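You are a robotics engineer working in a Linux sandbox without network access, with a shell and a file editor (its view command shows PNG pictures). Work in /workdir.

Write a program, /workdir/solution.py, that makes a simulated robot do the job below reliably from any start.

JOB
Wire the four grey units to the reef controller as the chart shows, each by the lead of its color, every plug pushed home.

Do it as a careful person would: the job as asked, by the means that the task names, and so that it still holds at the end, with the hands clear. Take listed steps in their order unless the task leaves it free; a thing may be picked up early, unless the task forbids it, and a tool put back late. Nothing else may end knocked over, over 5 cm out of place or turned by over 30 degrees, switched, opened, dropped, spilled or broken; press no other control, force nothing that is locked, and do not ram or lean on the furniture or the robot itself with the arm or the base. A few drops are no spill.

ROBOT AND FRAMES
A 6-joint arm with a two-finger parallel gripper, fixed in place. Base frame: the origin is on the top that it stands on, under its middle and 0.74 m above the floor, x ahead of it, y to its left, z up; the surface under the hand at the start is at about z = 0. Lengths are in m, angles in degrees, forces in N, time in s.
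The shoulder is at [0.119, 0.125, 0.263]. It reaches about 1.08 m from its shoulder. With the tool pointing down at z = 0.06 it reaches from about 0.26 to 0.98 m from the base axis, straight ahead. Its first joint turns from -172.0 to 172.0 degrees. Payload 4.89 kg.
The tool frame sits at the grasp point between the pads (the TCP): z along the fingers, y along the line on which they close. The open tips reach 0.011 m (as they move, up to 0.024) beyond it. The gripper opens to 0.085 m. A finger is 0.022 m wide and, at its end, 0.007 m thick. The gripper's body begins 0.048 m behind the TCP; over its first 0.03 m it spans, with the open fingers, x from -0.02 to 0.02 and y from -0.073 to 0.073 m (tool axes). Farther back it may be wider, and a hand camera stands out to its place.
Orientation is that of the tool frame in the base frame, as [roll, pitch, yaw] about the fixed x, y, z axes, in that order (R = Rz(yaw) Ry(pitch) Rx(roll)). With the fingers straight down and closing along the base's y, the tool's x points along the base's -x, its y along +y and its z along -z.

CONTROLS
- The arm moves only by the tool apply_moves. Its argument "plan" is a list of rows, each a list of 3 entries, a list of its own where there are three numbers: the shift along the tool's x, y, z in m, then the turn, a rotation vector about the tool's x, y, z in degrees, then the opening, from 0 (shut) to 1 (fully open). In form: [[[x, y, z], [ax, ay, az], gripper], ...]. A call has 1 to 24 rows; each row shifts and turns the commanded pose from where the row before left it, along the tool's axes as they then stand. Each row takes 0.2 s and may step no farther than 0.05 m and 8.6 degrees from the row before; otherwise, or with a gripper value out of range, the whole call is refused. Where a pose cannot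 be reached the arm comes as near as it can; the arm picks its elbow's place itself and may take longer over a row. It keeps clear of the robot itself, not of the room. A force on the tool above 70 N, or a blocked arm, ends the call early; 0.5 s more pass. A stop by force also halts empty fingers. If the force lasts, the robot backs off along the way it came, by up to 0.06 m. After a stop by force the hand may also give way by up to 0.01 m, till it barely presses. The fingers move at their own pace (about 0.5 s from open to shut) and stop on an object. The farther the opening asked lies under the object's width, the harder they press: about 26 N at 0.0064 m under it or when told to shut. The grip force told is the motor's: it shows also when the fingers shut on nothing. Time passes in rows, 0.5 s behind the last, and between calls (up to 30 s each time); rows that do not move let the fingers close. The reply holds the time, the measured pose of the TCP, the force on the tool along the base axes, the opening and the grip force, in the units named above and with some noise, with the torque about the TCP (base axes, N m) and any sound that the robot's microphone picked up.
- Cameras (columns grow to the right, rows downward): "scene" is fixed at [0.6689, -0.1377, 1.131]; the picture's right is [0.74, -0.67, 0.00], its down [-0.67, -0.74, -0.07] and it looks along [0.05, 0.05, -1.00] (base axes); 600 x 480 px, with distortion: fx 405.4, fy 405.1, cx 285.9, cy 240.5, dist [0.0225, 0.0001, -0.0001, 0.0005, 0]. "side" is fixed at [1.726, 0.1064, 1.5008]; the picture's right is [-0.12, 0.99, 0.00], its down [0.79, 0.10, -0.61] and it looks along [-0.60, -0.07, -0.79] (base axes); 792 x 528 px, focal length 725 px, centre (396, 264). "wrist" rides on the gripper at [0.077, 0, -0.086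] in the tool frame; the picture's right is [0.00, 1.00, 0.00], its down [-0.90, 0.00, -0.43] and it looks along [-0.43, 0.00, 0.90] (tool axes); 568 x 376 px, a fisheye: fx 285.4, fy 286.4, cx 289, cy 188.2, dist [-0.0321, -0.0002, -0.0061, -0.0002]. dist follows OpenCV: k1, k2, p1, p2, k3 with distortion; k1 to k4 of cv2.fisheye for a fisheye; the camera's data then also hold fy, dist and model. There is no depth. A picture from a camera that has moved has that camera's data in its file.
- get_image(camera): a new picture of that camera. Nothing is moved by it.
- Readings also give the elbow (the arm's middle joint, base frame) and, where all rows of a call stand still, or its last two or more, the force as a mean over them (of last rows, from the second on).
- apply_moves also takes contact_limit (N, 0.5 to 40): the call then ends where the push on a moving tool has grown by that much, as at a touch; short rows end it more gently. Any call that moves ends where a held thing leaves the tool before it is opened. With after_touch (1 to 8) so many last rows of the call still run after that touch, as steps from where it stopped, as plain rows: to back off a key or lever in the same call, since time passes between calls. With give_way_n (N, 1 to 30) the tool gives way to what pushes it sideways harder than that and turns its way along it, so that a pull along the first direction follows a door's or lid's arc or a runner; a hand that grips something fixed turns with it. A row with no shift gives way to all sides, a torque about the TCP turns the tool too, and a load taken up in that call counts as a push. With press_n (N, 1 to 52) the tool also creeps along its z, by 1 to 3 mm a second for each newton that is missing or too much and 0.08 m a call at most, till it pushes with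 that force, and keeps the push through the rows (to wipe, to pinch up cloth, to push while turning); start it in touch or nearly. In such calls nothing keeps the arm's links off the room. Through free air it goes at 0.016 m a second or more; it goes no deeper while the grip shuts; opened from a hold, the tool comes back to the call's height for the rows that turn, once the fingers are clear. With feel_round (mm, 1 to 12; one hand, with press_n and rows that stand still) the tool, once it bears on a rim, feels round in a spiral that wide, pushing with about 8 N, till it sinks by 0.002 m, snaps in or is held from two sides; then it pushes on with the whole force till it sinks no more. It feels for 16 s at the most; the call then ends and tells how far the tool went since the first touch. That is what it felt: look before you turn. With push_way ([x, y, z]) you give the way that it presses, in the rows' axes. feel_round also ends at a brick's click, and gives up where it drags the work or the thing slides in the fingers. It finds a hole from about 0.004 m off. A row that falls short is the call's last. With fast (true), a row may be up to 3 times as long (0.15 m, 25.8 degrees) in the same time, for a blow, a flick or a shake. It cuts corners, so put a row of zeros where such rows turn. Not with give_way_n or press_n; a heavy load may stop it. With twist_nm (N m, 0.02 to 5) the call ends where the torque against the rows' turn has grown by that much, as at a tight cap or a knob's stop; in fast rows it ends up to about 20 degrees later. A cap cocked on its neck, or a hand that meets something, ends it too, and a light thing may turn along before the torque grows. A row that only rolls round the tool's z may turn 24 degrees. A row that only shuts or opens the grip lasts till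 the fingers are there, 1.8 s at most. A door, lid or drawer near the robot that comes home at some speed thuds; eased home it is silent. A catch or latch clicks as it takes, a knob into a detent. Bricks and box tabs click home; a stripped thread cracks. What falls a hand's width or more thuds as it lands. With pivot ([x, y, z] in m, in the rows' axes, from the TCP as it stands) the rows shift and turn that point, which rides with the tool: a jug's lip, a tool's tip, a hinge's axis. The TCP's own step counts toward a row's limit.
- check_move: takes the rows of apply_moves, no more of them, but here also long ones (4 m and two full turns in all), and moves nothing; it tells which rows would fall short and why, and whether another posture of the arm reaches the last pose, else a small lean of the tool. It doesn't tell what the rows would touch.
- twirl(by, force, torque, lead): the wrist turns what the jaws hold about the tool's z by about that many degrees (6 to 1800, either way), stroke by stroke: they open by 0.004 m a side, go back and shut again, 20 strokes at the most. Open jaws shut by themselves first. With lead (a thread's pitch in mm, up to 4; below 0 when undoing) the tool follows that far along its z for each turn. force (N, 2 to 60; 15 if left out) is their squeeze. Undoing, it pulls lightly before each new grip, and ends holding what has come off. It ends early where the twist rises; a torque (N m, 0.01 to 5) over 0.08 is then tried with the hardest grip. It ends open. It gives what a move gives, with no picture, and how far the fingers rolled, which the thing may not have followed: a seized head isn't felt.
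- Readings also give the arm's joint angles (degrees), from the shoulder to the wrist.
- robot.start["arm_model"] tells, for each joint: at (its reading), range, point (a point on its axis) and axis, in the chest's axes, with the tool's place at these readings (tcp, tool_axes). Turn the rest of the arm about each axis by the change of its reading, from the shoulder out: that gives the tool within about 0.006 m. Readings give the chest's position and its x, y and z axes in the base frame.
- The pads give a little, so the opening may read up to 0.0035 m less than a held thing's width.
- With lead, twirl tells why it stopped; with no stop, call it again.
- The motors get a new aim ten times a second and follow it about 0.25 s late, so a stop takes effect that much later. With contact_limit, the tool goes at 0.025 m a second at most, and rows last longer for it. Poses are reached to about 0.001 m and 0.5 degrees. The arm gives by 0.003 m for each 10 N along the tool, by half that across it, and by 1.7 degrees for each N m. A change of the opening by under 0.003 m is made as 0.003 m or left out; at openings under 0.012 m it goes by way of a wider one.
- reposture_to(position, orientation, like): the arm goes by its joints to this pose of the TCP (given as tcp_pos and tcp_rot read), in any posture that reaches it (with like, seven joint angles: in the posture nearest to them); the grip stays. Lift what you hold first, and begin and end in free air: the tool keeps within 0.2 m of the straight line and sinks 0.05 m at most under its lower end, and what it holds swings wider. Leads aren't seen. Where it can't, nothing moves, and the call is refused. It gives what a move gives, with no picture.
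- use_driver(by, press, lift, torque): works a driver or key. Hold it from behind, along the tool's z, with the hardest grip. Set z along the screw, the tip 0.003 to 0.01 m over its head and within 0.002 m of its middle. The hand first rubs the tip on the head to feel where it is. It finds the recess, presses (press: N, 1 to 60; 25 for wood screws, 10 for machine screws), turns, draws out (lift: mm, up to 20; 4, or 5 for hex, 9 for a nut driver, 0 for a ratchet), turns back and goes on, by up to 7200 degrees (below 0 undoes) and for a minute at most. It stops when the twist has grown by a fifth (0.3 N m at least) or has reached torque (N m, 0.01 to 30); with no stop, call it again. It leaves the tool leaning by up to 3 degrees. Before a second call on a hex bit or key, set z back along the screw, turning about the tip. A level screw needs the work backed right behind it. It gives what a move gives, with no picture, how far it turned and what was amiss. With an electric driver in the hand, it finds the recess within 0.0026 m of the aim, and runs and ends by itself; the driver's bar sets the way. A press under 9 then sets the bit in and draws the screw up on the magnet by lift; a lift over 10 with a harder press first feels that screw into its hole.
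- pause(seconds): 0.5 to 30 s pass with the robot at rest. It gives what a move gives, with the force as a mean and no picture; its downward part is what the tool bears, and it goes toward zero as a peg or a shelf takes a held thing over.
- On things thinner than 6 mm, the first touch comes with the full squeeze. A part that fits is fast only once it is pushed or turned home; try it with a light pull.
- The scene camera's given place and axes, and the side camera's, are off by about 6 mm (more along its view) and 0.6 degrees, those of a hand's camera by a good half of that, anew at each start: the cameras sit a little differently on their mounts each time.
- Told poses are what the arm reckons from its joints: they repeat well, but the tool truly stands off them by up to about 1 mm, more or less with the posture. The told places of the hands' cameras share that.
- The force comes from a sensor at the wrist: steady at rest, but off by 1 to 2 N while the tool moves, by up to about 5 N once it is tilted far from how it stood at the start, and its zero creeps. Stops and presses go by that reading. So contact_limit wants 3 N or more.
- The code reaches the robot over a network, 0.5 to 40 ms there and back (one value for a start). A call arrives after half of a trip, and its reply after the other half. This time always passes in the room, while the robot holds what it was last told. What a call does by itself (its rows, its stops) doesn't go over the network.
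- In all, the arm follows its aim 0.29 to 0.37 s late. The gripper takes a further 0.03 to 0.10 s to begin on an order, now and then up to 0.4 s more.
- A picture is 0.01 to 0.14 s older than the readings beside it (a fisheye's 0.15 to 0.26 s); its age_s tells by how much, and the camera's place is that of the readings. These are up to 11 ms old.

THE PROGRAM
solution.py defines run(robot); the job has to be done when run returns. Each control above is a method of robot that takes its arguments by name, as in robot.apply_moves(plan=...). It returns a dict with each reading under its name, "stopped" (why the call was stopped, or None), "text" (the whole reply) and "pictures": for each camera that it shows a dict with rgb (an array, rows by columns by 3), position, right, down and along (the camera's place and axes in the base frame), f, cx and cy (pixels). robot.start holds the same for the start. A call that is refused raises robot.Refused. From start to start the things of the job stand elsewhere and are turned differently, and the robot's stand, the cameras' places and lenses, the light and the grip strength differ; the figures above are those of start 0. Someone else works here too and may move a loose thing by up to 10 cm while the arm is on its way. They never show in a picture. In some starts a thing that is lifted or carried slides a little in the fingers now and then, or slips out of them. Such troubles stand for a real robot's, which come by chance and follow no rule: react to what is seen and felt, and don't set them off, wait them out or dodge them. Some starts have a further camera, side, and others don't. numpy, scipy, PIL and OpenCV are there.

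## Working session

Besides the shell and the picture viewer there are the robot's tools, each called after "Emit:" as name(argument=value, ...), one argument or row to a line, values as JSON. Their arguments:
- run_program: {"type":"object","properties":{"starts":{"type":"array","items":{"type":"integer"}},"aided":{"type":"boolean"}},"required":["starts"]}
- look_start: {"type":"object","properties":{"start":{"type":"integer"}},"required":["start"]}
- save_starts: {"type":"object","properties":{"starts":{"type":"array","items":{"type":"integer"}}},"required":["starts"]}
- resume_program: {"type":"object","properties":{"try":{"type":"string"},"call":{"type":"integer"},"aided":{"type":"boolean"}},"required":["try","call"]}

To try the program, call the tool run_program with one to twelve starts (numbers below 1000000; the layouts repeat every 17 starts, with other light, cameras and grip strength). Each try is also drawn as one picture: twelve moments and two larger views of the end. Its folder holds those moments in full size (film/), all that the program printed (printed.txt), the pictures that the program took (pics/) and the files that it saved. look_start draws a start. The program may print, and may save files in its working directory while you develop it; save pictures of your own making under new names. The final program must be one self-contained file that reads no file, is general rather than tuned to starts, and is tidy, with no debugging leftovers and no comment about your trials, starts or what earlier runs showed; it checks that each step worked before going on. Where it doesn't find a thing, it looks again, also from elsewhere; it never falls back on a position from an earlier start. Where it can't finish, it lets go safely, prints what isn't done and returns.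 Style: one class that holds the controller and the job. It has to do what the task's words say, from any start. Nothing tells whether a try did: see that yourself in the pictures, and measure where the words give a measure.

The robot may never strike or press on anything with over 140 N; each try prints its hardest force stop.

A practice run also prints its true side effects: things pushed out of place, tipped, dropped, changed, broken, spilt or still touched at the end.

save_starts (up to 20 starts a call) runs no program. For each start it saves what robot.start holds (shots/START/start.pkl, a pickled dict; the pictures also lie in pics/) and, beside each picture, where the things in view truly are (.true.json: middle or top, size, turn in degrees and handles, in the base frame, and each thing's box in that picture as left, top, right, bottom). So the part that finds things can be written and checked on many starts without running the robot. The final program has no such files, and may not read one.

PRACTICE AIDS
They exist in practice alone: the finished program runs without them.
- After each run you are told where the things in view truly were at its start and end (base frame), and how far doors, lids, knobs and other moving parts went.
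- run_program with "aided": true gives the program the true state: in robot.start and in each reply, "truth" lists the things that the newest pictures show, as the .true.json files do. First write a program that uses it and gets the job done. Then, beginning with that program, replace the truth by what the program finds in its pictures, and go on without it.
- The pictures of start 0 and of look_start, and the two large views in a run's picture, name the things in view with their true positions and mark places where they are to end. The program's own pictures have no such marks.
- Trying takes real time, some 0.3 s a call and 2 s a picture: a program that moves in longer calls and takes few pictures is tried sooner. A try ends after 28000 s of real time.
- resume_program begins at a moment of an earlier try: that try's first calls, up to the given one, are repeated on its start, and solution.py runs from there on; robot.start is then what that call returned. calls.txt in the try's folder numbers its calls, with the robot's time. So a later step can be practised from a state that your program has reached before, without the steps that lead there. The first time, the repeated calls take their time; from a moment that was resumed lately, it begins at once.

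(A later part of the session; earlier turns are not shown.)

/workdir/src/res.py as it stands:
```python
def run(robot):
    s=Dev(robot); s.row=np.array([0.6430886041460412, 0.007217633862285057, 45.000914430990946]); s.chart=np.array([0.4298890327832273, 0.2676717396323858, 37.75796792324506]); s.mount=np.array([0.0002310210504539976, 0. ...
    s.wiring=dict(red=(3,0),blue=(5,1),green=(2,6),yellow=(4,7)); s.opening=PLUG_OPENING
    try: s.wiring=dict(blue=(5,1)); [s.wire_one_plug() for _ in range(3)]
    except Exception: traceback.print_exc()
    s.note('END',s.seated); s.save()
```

```bash
cd /workdir && diff final_v1.py solution.py
```

```text
649,650c649,653
< def finger_room(view, plug):
<     """The pose by a plug where the fingers get lowest, and the height of what lies under them."""
---
> def finger_room(view, plug, wired):
>     """The pose by a plug where the fingers get lowest, and the height of what lies under them.
> 
>     The cords of the wired colours hang above the table, so the fingers would catch them close by the plug.
>     """
654,657c657,666
<     tint = ndimage.map_coordinates(sum(view.tints.values()), pixels.T[::-1], order=1)
<     taken = ((tint > 0.5) & (outline_distance(view, plug, pixels) > 1.5)).reshape(len(span), -1)
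<     thick = ndimage.binary_opening(taken, cv2.getStructuringElement(cv2.MORPH_ELLIPSE, (9, 9)))
<     heights = np.where(thick, 2 * BODY[2], CORD * taken).ravel()
---
>     beside = outline_distance(view, plug, pixels) > 1.5
> 
>     def showing(colours):
>         return beside & (sum(ndimage.map_coordinates(view.tints[colour], pixels.T[::-1], order=1)
>                              for colour in colours) > 0.5)
> 
>     thick = ndimage.binary_opening(showing(TINTS).reshape(len(span), -1),
>                                    cv2.getStructuringElement(cv2.MORPH_ELLIPSE, (9, 9))).ravel()
>     caught = showing(wired) & (np.abs(points[:, 1]) < PLUG_OPENING / 2 + 0.002)
>     heights = np.where(thick | caught, 2 * BODY[2], CORD * showing(TINTS))
983c992
<         """The clear grips of a plug, best first, and how awkward each is."""
---
>         """The grips of a plug that the arm can take, best first, and whether a lead is in the fingers' way."""
985,986c994,995
<         middle, floor = finger_room(view, plug)
<         poses, costs = grip_poses(middle, ground + floor + 0.0013)
---
>         middle, floor = finger_room(view, plug, self.leads_lacking(0))
>         poses, costs = grip_poses(middle, ground + min(floor, CORD) + 0.0013)
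988c997
<         return poses[clear], costs[clear]
---
>         return SimpleNamespace(poses=poses[clear], cost=min(costs[clear], default=HOPELESS), crowded=floor > CORD)
1002c1011,1012
<             trouble = (min(self.grips_for(view, plug)[1], default=HOPELESS) + 0.4 * reversed_loop
---
>             grips = self.grips_for(view, plug)
>             trouble = (grips.cost + 8 * grips.crowded + 0.4 * reversed_loop
1034c1044
<             self.travel(backed_off(self.grips_for(first, plug)[0], HOVER), lowest=0.1)
---
>             self.travel(backed_off(self.grips_for(first, plug).poses, HOVER), lowest=0.1)
1042c1052
<                 return fitted, self.grips_for(second, fitted)[0]
---
>                 return fitted, self.grips_for(second, fitted)
1060c1070
<         """Takes a lead by its cord, a little behind a plug. Tells whether there was a place for that."""
---
>         """Takes a lead whose plug can't be gripped by its cord, a little behind that plug."""
1069c1079
<             crowded = self.misses + [self.seat_of(socket)[:3] for socket in self.seated]
---
>             shunned = self.misses + [self.seat_of(socket)[:3] for socket in self.seated]
1071c1081
<                     + sum(max(0.0, 0.2 - 2.5 * norm(point - spot[:3])) for point in crowded))
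---
>                     + sum(max(0.0, 0.2 - 2.5 * norm(point - spot[:3])) for point in shunned))
1073,1075c1083,1088
<         def best(rank, default):
<             spots = sorted(cord_spots(self.view(), sighting.colour), key=rank)
<             return next((spot for spot in spots if len(grips(spot))), default)
---
>         def best(rank):
>             for spot in sorted(cord_spots(self.view(), sighting.colour), key=rank):
>                 if len(grips(spot)):
>                     return spot
>             self.misses.clear()   # the plugs get another chance
>             raise RuntimeError(f"the {sighting.colour} lead can't be gripped where it lies")
1078,1080c1091
<         rough = best(trouble, None)
<         if rough is None:
<             return False
---
>         rough = best(trouble)
1083c1094
<         exact = best(lambda spot: norm(spot[:3] - rough[:3]) + abs(wrap(spot[3] - rough[3])) / 1000, rough)
---
>         exact = best(lambda spot: norm(spot[:3] - rough[:3]) + abs(wrap(spot[3] - rough[3])) / 1000)
1085d1095
<         return True
1088,1093c1098,1106
<         """Draws a plug away from what lies beside it, with the shut fingertips on its top."""
<         near, side = lead_points(self.view(), TINTS) - plug[:3], axes_of(plug)[:, 1]
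<         away = -side if near[norm(near) < 0.03].sum(0) @ side > 0 else side
<         tops = backed_off(shifted(plug, BODY[2] * UP + 0.002 * away)
<                           + grid([0], [0], [0], (0, 180), (0, 10, -10, 20, -20), [0]), TIP)
<         top = tops[self.travel(backed_off(tops, 0.012), lowest=0.07)]
---
>         """Draws a plug to the middle of the room beside it, with the shut fingertips on its top."""
>         along, across, _ = ((lead_points(self.view(), TINTS) - plug[:3]) @ turn(plug[3])).T
>         left, right = ((side * across)[(np.abs(along) < 0.02) & (side * across > 0.009)].min(initial=0.06)
>                        for side in (1, -1))
>         draw = ((left - right) / 2 + np.copysign(0.005, left - right)) * turn(plug[3])[:, 1]
>         styles = grid((0, 180), (0, 10, -10, 20, -20), [0])
>         tops = backed_off([np.r_[plug[:3] + BODY[2] * UP, plug[3:] + style] for style in styles], TIP)
>         tops = tops[(self.clearance(tops) > 0) & (self.clearance(tops + np.r_[draw, 0, 0, 0]) > 0)]
>         top = tops[self.travel(backed_off(tops, 0.03), lowest=0.07)]
1095c1108,1109
<         if not self.glide(shifted(top, -0.004 * UP), pace=0.001, contact_limit=3):
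---
>         self.glide(backed_off(top, 0.01))
>         if not self.glide(shifted(top, -0.005 * UP), pace=0.001, contact_limit=3):
1097,1098c1111,1112
<             self.nudge(0.03 * away, rows=10)
<         self.nudge(0.01 * UP)
---
>             self.nudge(draw, rows=10)
>         self.nudge(0.02 * UP, rows=2)
1141c1155,1156
<         """Lays a lead that is held by its cord along the front of the row, so that a plug lies free."""
---
>         """Lays a lead along the front of the row by its cord, so that a plug comes to lie free."""
>         self.pinch_cord(sighting)
1183a1199,1202
>     def leads_lacking(self, count):
>         """The colours of the leads that have just so many plugs still loose."""
>         return [colour for colour in self.wiring if len(self.open_sockets(colour)) == count]
> 
1247c1266
<                     self.pick(colour, plug, self.grips_for(view, plug)[0], 2 * BODY[1])
---
>                     self.pick(colour, plug, self.grips_for(view, plug).poses, 2 * BODY[1])
1267,1268c1286
<         sighting = self.choose_plug([colour for colour in self.wiring if len(self.open_sockets(colour)) == 1]
<                                     or [colour for colour in self.wiring if self.open_sockets(colour)])
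---
>         sighting = self.choose_plug(self.leads_lacking(1) or self.leads_lacking(2))
1270,1273c1288
<             if self.pinch_cord(sighting):
<                 self.lay_out(sighting)
<             elif sighting.plug is not None:
<                 self.draw_aside(sighting.plug)
---
>             self.lay_out(sighting)
1277c1292,1296
<         self.pick(colour, *self.measure_plug(colour, sighting.plug), 2 * BODY[1])
---
>         plug, grips = self.measure_plug(colour, sighting.plug)
>         if grips.crowded:
>             self.draw_aside(plug)
>             return
>         self.pick(colour, plug, grips.poses, 2 * BODY[1])
```

```bash
cd /workdir && cat src/d_3job.py
```

```text
    # ------------------------------------------------- taking up a lead

    def grips_for(self, view, plug):
        """The grips of a plug that the arm can take, best first, and whether a lead is in the fingers' way."""
        ground = max(0.0, plug[2] + 0.011 - ray_range(plug[:3] + 0.01 * UP, -UP, row_boxes(self.row)))
        middle, floor = finger_room(view, plug, self.leads_lacking(0))
        poses, costs = grip_poses(middle, ground + min(floor, CORD) + 0.0013)
        clear = self.approachable(poses)
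        return SimpleNamespace(poses=poses[clear], cost=min(costs[clear], default=HOPELESS), crowded=floor > CORD)

    def sightings(self, view, colour):
        """What a view shows of a lead, each plug or else just the cord, with the trouble of taking it."""
        cord, plugs = lead_points(view, [colour]), find_plugs(view, colour)[:2]
        if len(cord) < 60:
            return []
        found = [SimpleNamespace(colour=colour, plug=None, rest=np.median(cord, 0), trouble=100 + 1 / len(cord))]
        port, unit = self.wiring[colour]
        for plug in plugs:
            self.last_seen[colour] = to_local(self.row, plug[:3])
            rest = next((other[:3] for other in plugs if other is not plug), found[0].rest)
            reversed_loop = ((rest - plug[:3]) @ axes_of(plug)[:, 1] > 0) != (unit > port)
            misses = sum(norm(miss - plug[:3]) < 0.015 for miss in self.misses)
            grips = self.grips_for(view, plug)
            trouble = (grips.cost + 8 * grips.crowded + 0.4 * reversed_loop
                       + min(2 * covered(view, colour), 3) + HOPELESS * (misses / 2) ** 2)
            self.note(colour, to_local(self.row, plug[:3]), round(wrap(plug[3] - self.row[2] - 90)), round(covered(view, colour), 1), trouble)
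            found.append(SimpleNamespace(colour=colour, plug=plug, rest=rest, trouble=trouble))
        return found

    def choose_plug(self, colours):
        """Searches the bench for loose plugs of these colours, and returns the best sighting."""
        found = []
        for x, y, *_ in [self.last_seen[colour] for colour in colours if colour in self.last_seen] + SEARCH_SPOTS:
            with suppress(RuntimeError):
                if abs(x) < 0.3:
                    self.aim_at([x, y, 0], [0, -0.04, 0.3 if y < 0 else 0.4])
                else:
                    self.aim_at([x, y, 0], [0, 0, 0.38], -70 * np.sign(x))
                view = self.view()
                found += [sighting for colour in colours for sighting in self.sightings(view, colour)]
            if (any(sighting.trouble < HOPELESS for sighting in found)
                    or {sighting.colour for sighting in found if sighting.plug is not None} == set(colours)):
                break
        if not found:
            raise RuntimeError("no loose lead is in sight")
        return min(found, key=lambda sighting: sighting.trouble)

    def measure_plug(self, colour, plug):
        """Measures a plug from two sides, ending above it. Returns its pose and its grips."""
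        for side in (1, -1, 0.6):
            spot, about = to_local(self.row, plug[:3]), plug[3] - self.row[2]
            aside = 0.08 * turn(about)[:, 1]
            from_row = spot - [np.clip(spot[0], -0.1, 0.1), 0.04, 0]
            self.aim_at(spot, side * np.sign(aside @ from_row) * aside + 0.21 * UP, about - 90)
            first = self.view()
            plug = min(find_plugs(first, colour), key=lambda seen: norm(seen[:3] - plug[:3]), default=plug)
            self.travel(backed_off(self.grips_for(first, plug).poses, HOVER), lowest=0.1)
            second = self.view()
            fitted, score = fit_plug([first, second], colour, plug, [0.004, 0.004, 0.006, 8, 12, 0])
            self.note(colour, to_local(self.row, fitted[:3]), fitted[3:], score, finger_room(second, fitted, self.leads_lacking(0))[1])
            if score > 0.75:
                fitted[4] *= abs(fitted[4]) > 5
                resting = BODY[2] + 0.0003 + 0.0105 * abs(axes_of(fitted)[2, 0])
                if fitted[2] < resting + 0.0035:
                    fitted[2] = resting
                return fitted, self.grips_for(second, fitted)
        raise RuntimeError(f"the {colour} plug can't be made out")

    def pick(self, colour, thing, grips, thickness):
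        """Grips a plug or a cord at the given pose."""
        grip = grips[self.travel(backed_off(grips, HOVER), lowest=0.07)]
        self.follow(line(self.pose, backed_off(grip, 0.03)), pace=0.02, ramp=1)
        if not self.glide(grip, pace=0.003, contact_limit=6):
            self.glide(shifted(self.pose, 0.0015 * UP))
        middle = (thing[:3] - self.pose[:3]) @ axes_of(self.pose) * [1, 0, 1]
        slant = self.pose[4] - thing[4]
        width = self.set_opening(0.0)
        self.note(colour, grip[3:] - thing[3:], (self.pose - grip)[:3] * 1000, middle * 1000, width, self.force())
        if abs(width - thickness) > 0.0025:
            raise RuntimeError(f"the {colour} lead wasn't gripped")
        self.held = SimpleNamespace(colour=colour, middle=middle, slant=slant)
        self.misses.clear()

    def pinch_cord(self, sighting):
        """Takes a lead whose plug can't be gripped by its cord, a little behind that plug."""
        end = sighting.rest if sighting.plug is None else sighting.plug[:3]
        styles = grid([0], (0, 12, -12, 24, -24, 36), (0, -6, 6))

        def grips(spot):
            poses = lowered(spot, styles, spot[2] - 0.0022)[0]
            return poses[self.approachable(poses)]

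        def trouble(spot):
            shunned = self.misses + [self.seat_of(socket)[:3] for socket in self.seated]
            return (norm(spot[:3] + 0.07 * axes_of(spot)[:, 0] - end)
                    + sum(max(0.0, 0.2 - 2.5 * norm(point - spot[:3])) for point in shunned))

        def best(rank):
            for spot in sorted(cord_spots(self.view(), sighting.colour), key=rank):
                if len(grips(spot)):
                    return spot
            self.misses.clear()   # the plugs get another chance
            raise RuntimeError(f"the {sighting.colour} lead can't be gripped where it lies")

        self.aim_at(to_local(self.row, end), [0, -0.04, 0.3])
        rough = best(trouble)
        self.misses.append(rough[:3])
        self.travel(backed_off(grips(rough), HOVER), lowest=0.1)
        exact = best(lambda spot: norm(spot[:3] - rough[:3]) + abs(wrap(spot[3] - rough[3])) / 1000)
        self.note(to_local(self.row, end), to_local(self.row, rough[:3]), to_local(self.row, exact[:3]))
        self.pick(sighting.colour, exact, grips(exact), CORD)

    def draw_aside(self, plug):
        """Draws a plug to the middle of the room beside it, with the shut fingertips on its top."""
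        along, across, _ = ((lead_points(self.view(), TINTS) - plug[:3]) @ turn(plug[3])).T
        left, right = ((side * across)[(np.abs(along) < 0.02) & (side * across > 0.009)].min(initial=0.06)
                       for side in (1, -1))
        draw = ((left - right) / 2 + np.copysign(0.005, left - right)) * turn(plug[3])[:, 1]
        styles = grid((0, 180), (0, 10, -10, 20, -20), [0])
        tops = backed_off([np.r_[plug[:3] + BODY[2] * UP, plug[3:] + style] for style in styles], TIP)
        tops = tops[(self.clearance(tops) > 0) & (self.clearance(tops + np.r_[draw, 0, 0, 0]) > 0)]
        top = tops[self.travel(backed_off(tops, 0.03), lowest=0.07)]
        self.set_opening(0.0)
        self.glide(backed_off(top, 0.01))
        if not self.glide(shifted(top, -0.005 * UP), pace=0.001, contact_limit=3):
            self.nudge(-0.001 * UP)
            self.nudge(draw, rows=10)
        self.note(left, right, self.force())
        self.nudge(0.02 * UP, rows=2)
        self.release()

    # -------------------------------------------------- carrying a lead

    def hand_for(self, thing):
        """The pose of the hand that puts what it holds at a pose."""
        pose = thing + [0, 0, 0, 0, self.held.slant, 0]
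        return shifted(pose, -axes_of(pose) @ self.held.middle)

    def hand_at(self, x, y, z, heading=0.0):
        """The same for a point of the row's frame, with a heading from the inward direction."""
        return self.hand_for(np.r_[to_base(self.row, [x, y, z]), self.row[2] + 90 + heading, 0, 0])

    def landing(self, colour):
        """The x in front of the row where a lead's loose plug lies clear of the others."""
        near = SOCKETS[self.open_sockets(colour)[-1], 0]
        xs = near + np.arange(-0.06, 0.061, 0.005)
        room = np.abs(xs[:, None] - SOCKETS[list(self.seated), 0]).min(1, initial=0.07)
        return xs[(room - 0.1 * np.abs(xs - near)).argmax()]

    def carry(self, corners, pace):
        """Takes the hanging lead smoothly through the poses, and tells whether there was a way."""
        corners = [self.pose, *corners]
        path = np.vstack([sweep(self.arm, *pair) for pair in zip(corners, corners[1:])])
        leaning = np.array([within_reach(self.arm, pose) for pose in path])
        path = np.vstack([path[:1], ndimage.uniform_filter1d(leaning, 5, 0, mode="nearest"), leaning[-1:]])
        room = self.clearance(path)
        if room.min() < min(room[0], 0.003) - 0.003 or not self.feasible(path):
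            return False
        self.follow(path, pace, ramp=6)
        return True

    def bring_lead(self, rest, above, descent):
        """Lifts a whole lead clear over the rest of it, takes it to a pose and lowers it from there."""
        self.follow(line(self.pose, backed_off(self.pose, HOVER)), pace=0.02)
        over = np.r_[(self.pose[:2] + rest[:2]) / 2, above[2], self.pose[3], self.held.slant, 0]
        if not any(self.carry([shifted(over, share * (above - over)[:3])], 0.035) for share in (0, 0.2, 0.4, 0.7)):
            raise RuntimeError("the lead can't be lifted")
        if not (self.carry([above], 0.03) and self.carry(descent, 0.025)):
            raise RuntimeError("the lead can't be brought to the front")

    def lay_out(self, sighting):
        """Lays a lead along the front of the row by its cord, so that a plug comes to lie free."""
        self.pinch_cord(sighting)
        x = self.landing(sighting.colour)
        side = np.sign(x)
        ends = np.array([self.hand_at(x - 0.06 * side, -0.1, 0.03, -about * side) for about in (80, 55)])
        if len(self.open_sockets(sighting.colour)) == 2:
            end, back = ends[np.argmax(self.clearance(ends) > 0)], -side * turn(self.row[2])[:, 0]
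            self.bring_lead(sighting.rest, shifted(end, 0.12 * back + (CARRY_HEIGHT - 0.05) * UP),
                            [shifted(end, 0.1 * back + 0.2 * UP), shifted(end, 0.06 * UP)])
        self.travel(ends, lowest=0.12, contact_limit=6)
        self.let_go()

    def lay_down(self):
        """Lays what the fingers still hold in front of the row if it can, and lets go."""
        if self.holding():
            x = np.clip(to_local(self.row, self.pose[:3])[0], -0.25, 0.25)
            with suppress(RuntimeError):
                self.travel([self.hand_at(x, y, 0.04) for y in (-0.085, -0.11)], lowest=0.105, contact_limit=6)
        self.let_go()

    def holding(self):
        return self.held is not None and self.reply["gripper_width"] > 0.0008

    def let_go(self):
        """Lowers what the fingers hold till it rests, opens them and draws back."""
        if self.held:
            self.last_seen[self.held.colour] = to_local(self.row, self.pose[:3])
        if self.holding():
            down = line(self.pose, np.r_[self.pose[:2], TIP + 0.004, self.pose[3:]])
            clear = np.cumprod(self.clearance(down) > -0.003).sum()
            self.glide(down[max(clear - 1, 0)], contact_limit=4)
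        self.release()

    def release(self):
        self.held = None
        self.set_opening(PLUG_OPENING)
        if self.pose[2] < 0.13 and self.clearance(backed_off(self.pose, 0.05)) > 0:
            self.glide(backed_off(self.pose, 0.05))

    # ------------------------------------------------------- plugging in

    def open_sockets(self, colour):
        return [socket for socket in self.wiring[colour] if socket not in self.seated]

    def leads_lacking(self, count):
        """The colours of the leads that have just so many plugs still loose."""
        return [colour for colour in self.wiring if len(self.open_sockets(colour)) == count]

    def seat_of(self, socket):
        """The pose of a plug that is home in a socket."""
        return np.r_[to_base(self.row, SOCKETS[socket] - [0, BODY[0], 0]), self.row[2] + 90, 0, 0]

    def heard(self, word, since):
        return any(word in sound for sound in self.sounds[since:])

    def push_home(self, home):
        """Pushes the held plug on, wiggling it where it sticks. Tells whether it snapped in."""
        right, inward, _ = turn(self.row[2]).T
        pin = PIN[self.held.colour]
        tip = self.held.middle + (BODY[0] + pin - 0.005) * inward @ axes_of(home)
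        wiggle = [np.sin(angle) * np.r_[0.0022 * right, 1, 0, 0] - np.cos(angle) * np.r_[0.003 * UP, 0, -2, 0]
                  for angle in np.linspace(0, 2 * np.pi, 7)] + [np.zeros(6)]
        rest, since, was_short = self.force(), len(self.sounds), np.inf
        going = self.nudge((home - self.pose)[:3] - inward * (pin - 0.001), rows=2)
        for _ in range(24):
            force, short = self.force() - rest, (home - self.pose)[:3] @ inward
            push, in_hole = -force @ inward, short < pin - 0.002
            self.note(round(short * 1000, 1), (force @ turn(self.row[2])).round(1))
            if not going or self.heard("snap", since) or push > (46 if in_hole else 16) or short < -0.007:
                break
            step = np.r_[0.002 * inward + in_hole * 0.4 * (force + push * inward) / ARM_STIFFNESS, 0, 0, 0]
            stuck, was_short = push > 5 and was_short - short < 0.0012, short
            going = self.work(step + (wiggle if stuck else wiggle[-1:]), tip)
        self.nudge(-inward * max((rest - self.force()) @ inward - 1, 0) / ARM_STIFFNESS)
        return self.heard("snap", since)

    def plug_in(self, socket):
        """Puts the held plug into a socket, feeling above and below for the hole if need be."""
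        colour, home = self.held.colour, self.hand_for(self.seat_of(socket))
        if self.held.slant < 0:
            raise RuntimeError("the fingers lean toward the housing, so the plug needs a new grip")
        before = -turn(self.row[2])[:, 1] * (PIN[colour] + 0.007)
        self.travel([shifted(home, 1.3 * before)], lowest=0.1, contact_limit=8)
        self.note("inhand", self.in_hand())
        for rise in (-0.0008, -0.005, 0.0035):
            if self.reply["gripper_width"] < 0.009:
                raise RuntimeError("the plug slipped out")
            self.glide(shifted(home, before + rise * UP))
            if self.push_home(shifted(home, rise * UP)):
                self.release()
                self.seated[socket] = colour
                return
            self.nudge(1.3 * before, rows=4)
        raise RuntimeError("the plug didn't go home")

    def inspect(self):
        """Looks at every seated plug. Forgets those that are gone, and redoes one that stands out."""
        for x in (-0.17, 0.0, 0.17):
            near = [socket for socket in self.seated if abs(SOCKETS[socket, 0] - x) < 0.08]
            if not near:
                continue
            self.aim_at([x, -0.02, SOCKETS[0, 2]], [0, -0.02, 0.2])
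            view = self.view()
            level = view.origin + view.rays * ((SOCKETS[0, 2] - view.origin[2]) / view.rays[..., 2:])
            view.known &= to_local(self.row, level)[..., 1] < -0.002   # the glossy fronts mirror the plugs
            for socket in near:
                colour, seat = self.seated[socket], self.seat_of(socket)
                plug, score = fit_plug([view], colour, seat, [0.004, 0.001, 0, 2, 0, 0])
                out = (seat - plug)[:3] @ axes_of(seat)[:, 0]
                self.note(socket, colour, out * 1000, score)
                if score < 0.5 or out > 0.0033:
                    del self.seated[socket]
                    self.last_seen[colour] = SOCKETS[socket] - [0, 0.06, 0]
                if score >= 0.5 and out > 0.0033:
                    self.pick(colour, plug, self.grips_for(view, plug).poses, 2 * BODY[1])
                    self.nudge(-0.025 * axes_of(seat)[:, 0], rows=10)
                    self.plug_in(socket)

    # ------------------------------------------------------------ the job

    def insist(self, step):
        """Runs a step, up to three times if it fails."""
        for _ in range(2):
            with suppress(RuntimeError):
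                return step()
        return step()

    def prepare(self):
        self.find_bench()
        self.make_room()
        self.read_chart(self.locate_sockets())

    def wire_one_plug(self):
        """Seats the loose plug of a lead that is half done, or else the first plug of another."""
        sighting = self.choose_plug(self.leads_lacking(1) or self.leads_lacking(2))
        if sighting.trouble >= HOPELESS:
            self.lay_out(sighting)
            return
        colour, sockets = sighting.colour, self.open_sockets(sighting.colour)
        self.misses.append(sighting.plug[:3])
        plug, grips = self.measure_plug(colour, sighting.plug)
        if grips.crowded:
            self.draw_aside(plug)
            return
        self.pick(colour, plug, grips.poses, 2 * BODY[1])
        if len(sockets) == 2:
            self.last_seen[colour] = self.landing(colour), -0.08
            curl = np.sign((sighting.rest - self.pose[:3]) @ axes_of(self.pose)[:, 1])
            x = self.landing(colour) - 0.015 * curl
            self.note("landing", self.landing(colour), curl)
            self.bring_lead(sighting.rest, self.hand_at(x, -0.012, CARRY_HEIGHT),
                            [self.hand_at(x, -0.025, 0.22), self.hand_at(SOCKETS[sockets[0], 0], -0.05, 0.09)])
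        else:
            self.follow(line(self.pose, backed_off(self.pose, HOVER)), contact_limit=8)
        self.plug_in(sockets[0])

    def wire_all(self):
        """Seats plug after plug; all are looked over at the end, and whenever one was heard to pop."""
        inspected = 0
        for _ in range(36):
            try:
                if len(self.seated) == len(SOCKETS) or self.heard("pop", inspected):
                    inspected = len(self.sounds)
                    self.inspect()
                    if len(self.seated) == len(SOCKETS):
                        return
                self.wire_one_plug()
            except RuntimeError as setback:
                self.note("SETBACK", setback)
                print("Trying again:", setback)
                self.lay_down()

    def stand_clear(self):
        if self.row is not None:
            with suppress(RuntimeError):
                self.aim_at([0, 0, 0], [0, -0.1, 0.42])

    def run(self):
        try:
            self.insist(self.prepare)
            self.wire_all()
        except RuntimeError as setback:
            print("Stopped:", setback)
        try:
            if self.chart_home is not None:
                self.insist(self.restore_chart)
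        except RuntimeError as setback:
            print("Not done: the chart isn't back in its place:", setback)
        self.stand_clear()
        for colour in TINTS:
            if colour not in self.wiring or self.open_sockets(colour):
                print(f"Not done: the {colour} lead isn't plugged in at both ends")


def run(robot):
    ReefWiring(robot).run()
```

```bash
cd /workdir && cat src/d_1move.py && cat runs/026/*/printed.txt | head -60; ls runs/026 runs/026/*
```

```text
class ReefWiring:
    """Drives the arm and does the job. A step that fails raises RuntimeError."""

    def __init__(self, robot):
        self.robot = robot
        self.arm = measure_arm(robot.start)
        self.reply = robot.start
        self.pose = pose_of(robot.start)
        self.opening = FULL_OPENING
        self.mount = np.zeros(6)
        self.sounds = []
        self.row = self.chart = self.chart_home = None
        self.wiring = {}     # colour: the sockets of its port and its unit
        self.seated = {}     # socket: the colour of the plug in it
        self.last_seen = {}  # colour: where a loose plug of it was, in the row's frame
        self.misses = []     # where grips have failed since the last good one
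        self.held = None     # the held plug's middle in the tool frame, and the fingers' slant to it

    # ------------------------------------------------------------- moving

    def apply(self, plan, **guard):
        """Runs a plan, and tells whether it ran to its end."""
        try:
            self.reply = self.robot.apply_moves(plan=plan, **guard)
        except self.robot.Refused as refusal:
            raise RuntimeError(f"a move was refused: {refusal}") from refusal
        self.pose = pose_of(self.reply)
        self.sounds += [text for text in self.reply["text"].splitlines() if text.startswith("heard")]
        return not self.reply["stopped"]

    def follow(self, path, pace=0.045, ramp=2, **guard):
        for plan in plans_along(path, self.opening, pace, ramp):
            if not self.apply(plan, **guard):
                raise RuntimeError("a move was stopped: " + self.reply["stopped"])

    def glide(self, goal, pace=0.02, **guard):
        """Goes straight to a pose near by, and tells whether nothing stopped the hand."""
        return all(self.apply(plan, **guard)
                   for plan in plans_along(line(self.pose, goal), self.opening, pace, 1))

    def nudge(self, offset, rows=1):
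        """Shifts the aim of the arm, which gives where it presses on something."""
        return self.work(np.outer(np.arange(1, rows + 1) / rows, np.r_[offset, 0, 0, 0]))

    def work(self, changes, pivot=(0, 0, 0)):
        """Changes the aim of the arm, from where it is now, turning about a point of the tool frame."""
        poses = self.pose + np.vstack([np.zeros(6), changes, changes[-1], changes[-1]])
        poses[:, :3] -= (axes_of(poses) - axes_of(self.pose)) @ pivot
        return self.apply(rows_along(poses, self.opening))

    def force(self):
        return np.array(self.reply["contact_force"], float)

    def set_opening(self, opening):
        self.opening = opening
        self.apply(rows_along(np.array([self.pose] * 4), opening))
        return self.reply["gripper_width"]

    def seated_boxes(self):
        return [box(self.row, SOCKETS[socket] - [0, 0.02, 0], [BODY[1], 0.02, BODY[2]])
                for socket in self.seated]

    def clearance(self, poses, mind_chart=True):
        """The room to spare round the arm at each pose; below zero where it can't go."""
        stance = posture(self.arm, poses)
        moving = np.hstack([stance.outer, stance.hand])
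        gaps = [gap_to(moving, STAND + row_boxes(self.row)), gap_to(stance.hand, self.seated_boxes()),
                (norm(moving[..., :2] - POLE) - moving[..., 3]).min(1) - POLE_RADIUS,
                (stance.outer[..., 2] - stance.outer[..., 3]).min(1) - 0.03, 0.02 * stance.spare]
        if mind_chart:
            gaps += [gap_to(balls, chart_boxes(self.chart)) - margin for balls, margin in
                     ((stance.inner, 0.012), (stance.outer, 0.025), (stance.hand, 0.012))]
        return np.min(gaps, 0)

    def approachable(self, grips):
        """Which of the grips the hand can come down to along its fingers."""
        return np.all([self.clearance(backed_off(grips, away)) > 0.001 for away in (0, HOVER / 2, HOVER)], 0)

    def route(self, start, goal, lowest=0.13):
        """A clear path that crosses no lower than the given height, or None."""
        ends = np.array([start, goal])
        room = np.minimum(self.clearance(ends), 0.015) - 0.003
        for enough, height in product((min(room.max(), 0.012), 0.002), np.arange(lowest, 0.6, 0.04)):
            tops = [end if end[2] >= height else within_reach(self.arm, np.r_[end[:2], height, end[3:]])
                    for end in ends]
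            corners = [start, *tops, goal]
            path = np.vstack([sweep(self.arm, *pair) for pair in zip(corners, corners[1:])])
            wanted = (room + 0.05 * norm(path[:, None, :3] - ends[:, :3])).min(1)
            if (self.clearance(path) > np.minimum(wanted, enough)).all():
                return path
        return None

    def feasible(self, path):
        poses = path[np.linspace(0, len(path) - 1, min(len(path), 21)).astype(int)]
        with suppress(self.robot.Refused):
            return "short" not in self.robot.check_move(plan=rows_along(poses, self.opening))["text"]
        return False

    def travel(self, goals, lowest=0.13, **gait):
        """Goes to the first of the goals that the arm can get to, and returns its index."""
        for index in np.flatnonzero(self.clearance(goals) > 0)[:12]:
            path = self.route(self.pose, goals[index], lowest)
            if path is not None and self.feasible(path):
                self.follow(path, **gait)
                return index
        raise RuntimeError("the arm finds no clear way")

    # ------------------------------------------------------------ looking

    def picture(self):
        return self.robot.get_image(camera="wrist")["pictures"]["wrist"]

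    def view(self):
        return add_tints(make_view(self.picture(), self.mount), self.row,
                         finger_boxes(self.pose, self.reply["gripper_width"]),
                         STAND + chart_boxes(self.chart) + self.seated_boxes())

    def aim_at(self, target, offset, heading=0.0):
        """Points the camera at a target from about that offset, both in the row's frame.

        The heading that the hand prefers is counted from the row's inward direction.
        """
        *angles, aside, stretch = grid(np.arange(-180, 180, 20), np.arange(-35, 66, 10),
                                       np.arange(-40, 41, 10), (-0.6, 0, 0.6), (1.0, 1.25, 1.5)).T
        poses = np.zeros((len(aside), 6))
        poses[:, 3:] = np.transpose(angles) + [self.row[2] + 90 + heading, 0, 0]
        axes = axes_of(poses)
        sight = np.einsum("nij,nj->ni", axes @ self.arm.eye_axes, np.outer(aside, [1, 0, 0]) + [0, -0.2, 1])
        eyes = -sight * (norm(offset) * stretch / norm(sight))[:, None]
        poses[:, :3] = to_base(self.row, target) + eyes - axes @ self.arm.eye
        cost = norm(np.c_[(eyes @ turn(self.row[2]) - offset) / (0.15 * norm(offset)),
                          angles[0] / 60, angles[2] / 25, aside / 0.4])
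        poses = poses[np.argsort(cost + 100 * (poses[:, 2] < 0.09))[:4000]]
        poses = poses[self.clearance(poses) > 0.015]
        self.travel(poses[np.sort(np.unique(posture(self.arm, poses).swing // 4, return_index=True)[1])])cat: 'runs/026/*/printed.txt': No such file or directory
ls: cannot access 'runs/026': No such file or directory
ls: cannot access 'runs/026/*': No such file or directory
```

```bash
cd /workdir && ls runs | tail -8; cat runs/026*/printed.txt | head -60; cat mkres.py; cat build.py
```

```text
023_start510001
023_start680005
023_start68006
023_start850010
023_start85007
024_start680005
025_start680005
026_start17
import sys,lib,numpy as np
D=lib.dev(sys.argv[1]); p=min(D['pics'],key=lambda p:abs(p['clock']-float(sys.argv[2])))
open('src/res.py','w').write(f'''def run(robot):
    s=Dev(robot); s.row=np.array({p['row'].tolist()}); s.chart=np.array({p['chart'].tolist()}); s.mount=np.array({p['mount'].tolist()}); s.seated={p['seated']}
    s.wiring=dict(red=(3,0),blue=(5,1),green=(2,6),yellow=(4,7)); s.opening=PLUG_OPENING
    try: {sys.argv[3]}
    except Exception: traceback.print_exc()
    s.note('END',s.seated); s.save()
''')
import sys,glob,re
parts=sorted(glob.glob('/workdir/src/[a-d]_*.py'))
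src=''.join(open(p).read() for p in parts)
open('/workdir/sol.py','w').write(src)
if len(sys.argv)==1: src=re.sub(r'(?m)^ *self\.note\(.*\n','',src)
for extra in sys.argv[1:]: src+='\n\n'+open(f'/workdir/src/{extra}.py').read()
open('/workdir/solution.py','w').write(src)
```

```bash
cd /workdir && ls runs/026_start17 runs/026_start17/pics | head -50; cat src/res.py; cat src/dev.py; cat runs/026_start17/*.txt | head -80; ls runs | grep -E "^022"
```

```text
runs/026_start17:
calls.txt
dev.pkl
film
film.png
log.txt
pics
printed.txt
solution.py

runs/026_start17/pics:
259_wrist.json
259_wrist.png
262_wrist.json
262_wrist.png
265_wrist.json
265_wrist.png
268_wrist.json
268_wrist.png
269_wrist.json
269_wrist.png
283_wrist.json
283_wrist.png
286_wrist.json
286_wrist.png
289_wrist.json
289_wrist.png
308_wrist.json
308_wrist.png
326_wrist.json
326_wrist.png
329_wrist.json
329_wrist.png
332_wrist.json
332_wrist.png
342_wrist.json
342_wrist.png
def run(robot):
    s=Dev(robot); s.row=np.array([0.6430886041460412, 0.007217633862285057, 45.000914430990946]); s.chart=np.array([0.4298890327832273, 0.2676717396323858, 37.75796792324506]); s.mount=np.array([0.0002310210504539976, 0.0012429886131966952, -0.000384803138946399, 0.0015061456407001377, 0.006315962308492222, -0.001858953265043068]); s.seated={4: 'yellow', 7: 'yellow'}
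    s.wiring=dict(red=(3,0),blue=(5,1),green=(2,6),yellow=(4,7)); s.opening=PLUG_OPENING
    try: s.wiring=dict(blue=(5,1)); [s.wire_one_plug() for _ in range(3)]
    except Exception: traceback.print_exc()
    s.note('END',s.seated); s.save()
import pickle,time,traceback,sys,inspect
np.set_printoptions(precision=4,suppress=True,linewidth=220)
class Dev(ReefWiring):
    def __init__(s,robot):
        super().__init__(robot); s.pics=[]; s.log=open('log.txt','w'); s.calls=0
    def note(s,*a): print(f"{s.reply['clock']:6.1f} {inspect.stack()[1].function}:",*[np.round(x,4) if isinstance(x,(float,np.ndarray)) else x for x in a],file=s.log,flush=True)
    def picture(s):
        o=s.robot.get_image(camera='wrist'); p=o['pictures']['wrist']
        tag='/'.join(f.function for f in inspect.stack()[1:4][::-1] if f.function not in('view',))
        s.pics.append(dict(p=p,tag=tag,pose=s.pose,truth=o.get('truth'),row=s.row,chart=s.chart,mount=s.mount,width=s.reply['gripper_width'],clock=s.reply['clock'],seated=dict(s.seated)))
        s.note('pic',len(s.pics)-1,tag)
        return p
    def apply(s,plan,**g):
        n=len(s.sounds); r=super().apply(plan,**g)
        if not r or len(s.sounds)>n: s.note(s.reply['stopped'],s.sounds[n:],s.pose,s.reply['contact_force'])
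        return r
    def in_hand(s):
        s.picture(); p=s.pics[-1]
        if not p['truth']: return
        c,q=min(true_plugs(p['truth']),key=lambda a:norm(a[1][:3]-s.pose[:3]))
        return c,(((q[:3]-s.pose[:3])@axes_of(s.pose)-s.held.middle)*1000).round(1),'tilt',q[4],'w',s.reply['gripper_width']
    def save(s): pickle.dump(dict(pics=s.pics,start=s.robot.start,row=s.row,chart=s.chart,mount=s.mount),open('dev.pkl','wb'))
def true_plugs(truth,row=None):
    out=[]
    for t in truth or []:
        if t['name'].endswith('plug'):
            c=t['name'].split()[0]; q=np.r_[t['centre'],t['yaw']+90,90-t['tilt'],0.]
            q[:3]+=axes_of(q)[:,0]*(0.010-PIN[c])/2; out.append((c,q))
    return out
1 1.9 s apply_moves
2 6.1 s apply_moves
3 6.1 s get_image
4 10.3 s apply_moves
5 10.3 s get_image
6 14.5 s apply_moves
7 14.5 s get_image
8 30.1 s check_move
9 33.8 s apply_moves
10 37.5 s apply_moves
11 37.6 s get_image
12 38.8 s check_move
13 43.1 s apply_moves
14 43.2 s get_image
15 43.7 s check_move
16 47.0 s apply_moves
17 47.1 s get_image
18 48.5 s check_move
19 53.0 s apply_moves
20 54.5 s apply_moves
21 58.5 s apply_moves
22 60.3 s apply_moves
23 62.2 s apply_moves
24 64.8 s apply_moves
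25 66.5 s apply_moves
26 68.0 s apply_moves
27 70.0 s apply_moves
28 70.2 s check_move
29 75.2 s apply_moves
30 75.2 s get_image
31 76.7 s check_move
32 79.7 s apply_moves
33 79.7 s get_image
34 79.9 s check_move
35 82.2 s apply_moves
36 82.3 s get_image
37 82.5 s check_move
38 85.0 s apply_moves
39 85.0 s get_image
40 85.3 s check_move
41 90.8 s apply_moves
42 90.8 s get_image
43 91.1 s check_move
44 96.6 s apply_moves
45 102.2 s apply_moves
46 102.2 s get_image
47 103.4 s check_move
48 107.2 s apply_moves
49 110.9 s apply_moves
50 110.9 s get_image
51 115.7 s check_move
52 119.1 s apply_moves
53 119.1 s get_image
54 120.1 s check_move
55 122.2 s apply_moves
56 122.2 s get_image
57 122.9 s check_move
58 126.4 s apply_moves
59 126.5 s get_image
60 127.0 s check_move
61 128.5 s apply_moves
62 130.3 s apply_moves
63 133.4 s apply_moves
64 134.9 s apply_moves
65 137.1 s apply_moves
66 137.2 s check_move
67 140.9 s apply_moves
68 142.4 s apply_moves
69 144.0 s apply_moves
70 145.6 s apply_moves
71 145.8 s check_move
72 148.9 s apply_moves
73 148.9 s get_image
74 149.9 s check_move
75 152.2 s apply_moves
76 152.3 s get_image
77 153.1 s check_move
78 156.2 s apply_moves
79 156.3 s get_image
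80 156.9 s check_move
022_start21
```

```bash
cd /workdir && cat runs/026_start17/log.txt; sed -n 250,290p runs/026_start17/calls.txt; cat runs/025_start680005/log.txt | head -40; ls runs
```

```text
 388.6 picture: pic 0 wire_one_plug/choose_plug
 388.6 sightings: blue [0.3663 0.1171 0.0067] 27 0.0 8.7123
 388.6 sightings: blue [0.3499 0.1033 0.0067] 48 0.0 9.1243
 391.6 picture: pic 1 wire_one_plug/measure_plug
 396.2 picture: pic 2 wire_one_plug/measure_plug
 396.2 measure_plug: blue [0.3659 0.1159 0.01  ] [161.7536 -13.3226   0.    ] 0.8096 0.013
 396.2 picture: pic 3 wire_one_plug/draw_aside
 405.3 apply: stopped in row 14: the force on the tool changed by as much as was asked; the commanded pose now lies on the row's line, as far along as the tool got [] [  0.8144   0.3502   0.0392 161.3695 -13.4002  -0.2918] [-0.4, 0.2, 1.7]
 409.8 draw_aside: 0.0119 0.06 [-0.6 -0.5  0.6]
 418.9 picture: pic 4 wire_one_plug/choose_plug
 418.9 sightings: blue [0.3501 0.1036 0.0066] 47 0.0 9.1437
 418.9 sightings: blue [0.3697 0.1182 0.0067] 29 0.0 5.1428
 421.9 picture: pic 5 wire_one_plug/measure_plug
 426.2 picture: pic 6 wire_one_plug/measure_plug
 426.2 measure_plug: blue [0.3691 0.1176 0.0112] [162.7442 -13.0195   0.    ] 0.9329 0.013
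 432.7 apply: stopped in row 11: the force on the tool changed by as much as was asked; the commanded pose now lies on the row's line, as far along as the tool got [] [  0.8161   0.3513   0.0362 162.6651  -5.0001   0.3985] [-0.8, -0.1, 2.7]
 435.6 pick: blue [0. 8. 0.] [-0.403   0.9451 10.7304] [-2.2772  0.     28.2311] 0.0129 [-0.6 -0.5  0.8]
 435.6 wire_one_plug: landing -0.138 -1.0
 460.8 picture: pic 7 wire_one_plug/plug_in/in_hand
 460.8 plug_in: inhand ('blue', array([ 3.5, -0.6,  0.4]), 'tilt', np.float64(-1.0), 'w', 0.0129)
 463.7 push_home: 13.3 [ 0.3 -0.1 -0.2]
 465.0 push_home: 11.3 [ 1.2 -0.5  0.9]
 466.4 push_home: 9.6 [-0.1 -2.5  0. ]
 467.7 push_home: 8.0 [-0.8 -3.8 -0.1]
 469.0 push_home: 6.7 [-0.9 -4.  -0.1]
 470.4 push_home: 5.0 [ 1.4 -7.9 -1.5]
 471.7 push_home: 4.5 [ -0.4 -10.5   0.5]
 474.4 push_home: 2.5 [  0.3 -10.3   1.2]
 475.8 push_home: 1.0 [ -0.8 -11.   -0.4]
 477.1 apply: None ['heard: snap'] [  0.6985   0.0409   0.0706 135.0122   7.       0.0993] [8.1, -8.7, -0.9]
 477.1 push_home: -0.8 [  0.2 -12.4  -1.6]
 484.9 picture: pic 8 wire_one_plug/choose_plug
 484.9 sightings: blue [-0.0894 -0.0657  0.0068] 40 0.2 1.0172
 488.1 picture: pic 9 wire_one_plug/measure_plug
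 490.8 picture: pic 10 wire_one_plug/measure_plug
 490.8 measure_plug: blue [-0.089  -0.0662  0.0065] [175.2539   0.7043   0.    ] 0.9518 0.0
 499.2 pick: blue [0. 8. 0.] [-0.7982 -0.1444  0.6046] [ 0.5841  0.     20.8841] 0.0132 [-0.9  0.1  1.3]
 508.2 picture: pic 11 wire_one_plug/plug_in/in_hand
 508.2 plug_in: inhand ('blue', array([ 0.1, -0.2, -0.1]), 'tilt', np.float64(0.0), 'w', 0.0129)
 511.1 push_home: 13.0 [-0.4 -3.   0.8]
 512.5 push_home: 10.8 [-0.1 -2.4  2.3]
 513.8 push_home: 9.0 [ 0.9 -2.5  0.3]
 515.2 push_home: 7.3 [ 0.9 -3.3  0.2]
 516.5 push_home: 6.1 [ 1.2 -5.4  1.4]
 519.3 push_home: 4.4 [ 1.1 -5.9 -1.3]
 520.6 push_home: 2.8 [-1.3 -7.8 -2.2]
 521.9 apply: None ['heard: snap'] [  0.5587  -0.1032   0.0628 134.8735   7.6     -0.1982] [5.5, -5.5, 0.9]
 521.9 push_home: 0.4 [ 0.4 -8.3  0.4]
 526.6 run: END {4: 'yellow', 7: 'yellow', 5: 'blue', 1: 'blue'}
250 426.2 s get_image
251 426.8 s check_move
252 428.5 s apply_moves
253 430.0 s apply_moves
254 432.7 s apply_moves
255 434.1 s apply_moves
256 435.6 s apply_moves
257 437.7 s apply_moves
258 437.8 s check_move
259 442.8 s apply_moves
260 442.9 s check_move
261 448.4 s apply_moves
262 448.5 s check_move
263 453.0 s apply_moves
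264 457.6 s apply_moves
265 457.6 s check_move
266 460.8 s apply_moves
267 460.8 s get_image
268 462.1 s apply_moves
269 463.7 s apply_moves
270 465.0 s apply_moves
271 466.4 s apply_moves
272 467.7 s apply_moves
273 469.0 s apply_moves
274 470.4 s apply_moves
275 471.7 s apply_moves
276 474.4 s apply_moves
277 475.8 s apply_moves
278 477.1 s apply_moves
279 478.5 s apply_moves
280 480.4 s apply_moves
281 482.2 s apply_moves
282 482.4 s check_move
283 484.9 s apply_moves
284 485.0 s get_image
285 485.6 s check_move
286 488.1 s apply_moves
287 488.2 s get_image
288 488.9 s check_move
289 490.8 s apply_moves
290 490.9 s get_image
 487.7 picture: pic 0 wire_one_plug/choose_plug
 487.7 sightings: green [ 0.0628 -0.088   0.0069] -10 0.1 0.7637
 490.5 picture: pic 1 wire_one_plug/measure_plug
 492.9 picture: pic 2 wire_one_plug/measure_plug
 492.9 measure_plug: green [ 0.0636 -0.0886  0.0096] [125.8679  -5.967    0.    ] 0.9347 0.013
 492.9 picture: pic 3 wire_one_plug/draw_aside
 501.4 apply: stopped in row 13: the force on the tool changed by as much as was asked; the commanded pose now lies on the row's line, as far along as the tool got [] [  0.7493  -0.0087   0.0392 125.8     -6.      -0.    ] [0.1, -0.7, 1.3]
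 505.8 draw_aside: 0.009 0.06 [-1.4 -0.8  4. ]
 512.8 picture: pic 4 wire_one_plug/choose_plug
 512.8 sightings: green [ 0.0858 -0.0927  0.0069] -19 0.2 0.902
 515.5 picture: pic 5 wire_one_plug/measure_plug
 518.0 picture: pic 6 wire_one_plug/measure_plug
 518.0 measure_plug: green [ 0.0866 -0.0935  0.0102] [116.1734  -2.4348   0.    ] 0.9508 0.0
 526.2 pick: green [0. 8. 0.] [ 0.3128 -0.5849  0.7046] [ 2.138  0.    21.195] 0.0132 [0.3 0.2 1.3]
 535.7 picture: pic 7 wire_one_plug/plug_in/in_hand
 535.7 plug_in: inhand None
 538.4 push_home: 9.3 [ 1.6 -2.9  1.6]
 539.6 push_home: 8.6 [ 0.8 -5.4  1.4]
 542.3 push_home: 6.7 [ 1.6 -6.3 -0.4]
 543.6 push_home: 6.4 [  0.1 -12.2  -0.9]
 546.2 push_home: 5.2 [  2.3 -13.2  -1.8]
 547.5 push_home: 5.0 [  0.1 -17.8  -2.6]
 550.1 push_home: 2.6 [ -0.4 -17.6  -0.9]
 551.4 apply: None ['heard: snap'] [  0.7551   0.0907   0.0632 134.9878   7.      -0.0993] [12.6, -11.5, 0.8]
 551.4 push_home: 0.6 [  0.4 -17.3  -0.1]
 559.2 picture: pic 8 wire_all/inspect
 559.2 inspect: 0 red 0.6452 0.9423
 559.2 inspect: 1 blue 1.2206 0.9384
 562.0 picture: pic 9 wire_all/inspect
 562.0 inspect: 3 red 1.5128 0.936
 562.0 inspect: 5 blue 1.4609 0.9359
 562.0 inspect: 2 green 1.704 0.948
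 562.0 inspect: 4 yellow 1.4577 0.9386
 564.8 picture: pic 10 wire_all/inspect
 564.8 inspect: 7 yellow 1.1687 0.9366
 564.8 inspect: 6 green 1.2875 0.9507
 564.8 run: END {3: 'red', 0: 'red', 5: 'blue', 1: 'blue', 2: 'green', 4: 'yellow', 7: 'yellow', 6: 'green'}
002_start1
003_start1
004_start1
005_start1
007_start1
008_start0
009_start1
009_start12
009_start8
010_start0
010_start1
010_start10
010_start12
010_start14
010_start2
010_start3
010_start4
010_start5
010_start6
010_start7
010_start8
011_start1
011_start7
012_start0
012_start1
012_start12
012_start3
012_start6
012_start8
013_start3
014_start10
014_start11
014_start14
014_start15
014_start16
014_start2
014_start3
014_start4
014_start5
014_start8
014_start9
015_start3
016_start3
017_start21
017_start23
017_start24
017_start25
017_start26
017_start27
018_start17
018_start21
018_start23
018_start24
018_start25
018_start26
018_start27
018_start32
019_start17
020_start17
021_start1003
021_start102345
021_start20418
021_start3334
021_start45019
021_start555555
021_start56784
021_start6128
021_start70021
021_start777001
021_start810
021_start91236
022_start21
023_start119009
023_start13608
023_start170013
023_start1703
023_start255016
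023_start30
023_start340004
023_start510001
023_start680005
023_start68006
023_start850010
023_start85007
024_start680005
025_start680005
026_start17
```

```bash
cd /workdir && python build.py dev full && cat src/full.py && cat sb.sh && python - <<'E'
import random
random.seed(5)
for L in ([5,15,3,11,8,1,0,2,12,14,13,4],[6,7,9,10,16,5,15,3,11,8,1,0],[2,12,14,13,4,6,7,9,10,16,5,3]):
    print([random.randrange(100,58000)*17+l for l in L])
E
```

```text
def run(robot):
    j=Dev(robot)
    try: j.run()
    except Exception: traceback.print_exc()
    j.note('END',j.seated); j.save()
for d in runs/$1_start*; do echo "== $d"; grep -E "SETBACK|stopped|pop|thud|pinch_cord:|draw_aside:|FAULT" $d/log.txt | sed -e 's/; the commanded pose[^[]*//' -e 's/the force on the tool changed by as much as was asked/CONTACT/' -e 's/  */ /g' | cut -c1-${2:-170}; done
[695679, 286295, 828124, 401143, 887629, 770934, 939233, 826015, 728139, 592226, 34013, 937945]
[520461, 866208, 279166, 724737, 59482, 176448, 127838, 415908, 524291, 969246, 276404, 425901]
[607497, 115306, 641135, 279493, 16307, 816312, 243158, 456425, 313082, 204560, 968138, 854797]
```

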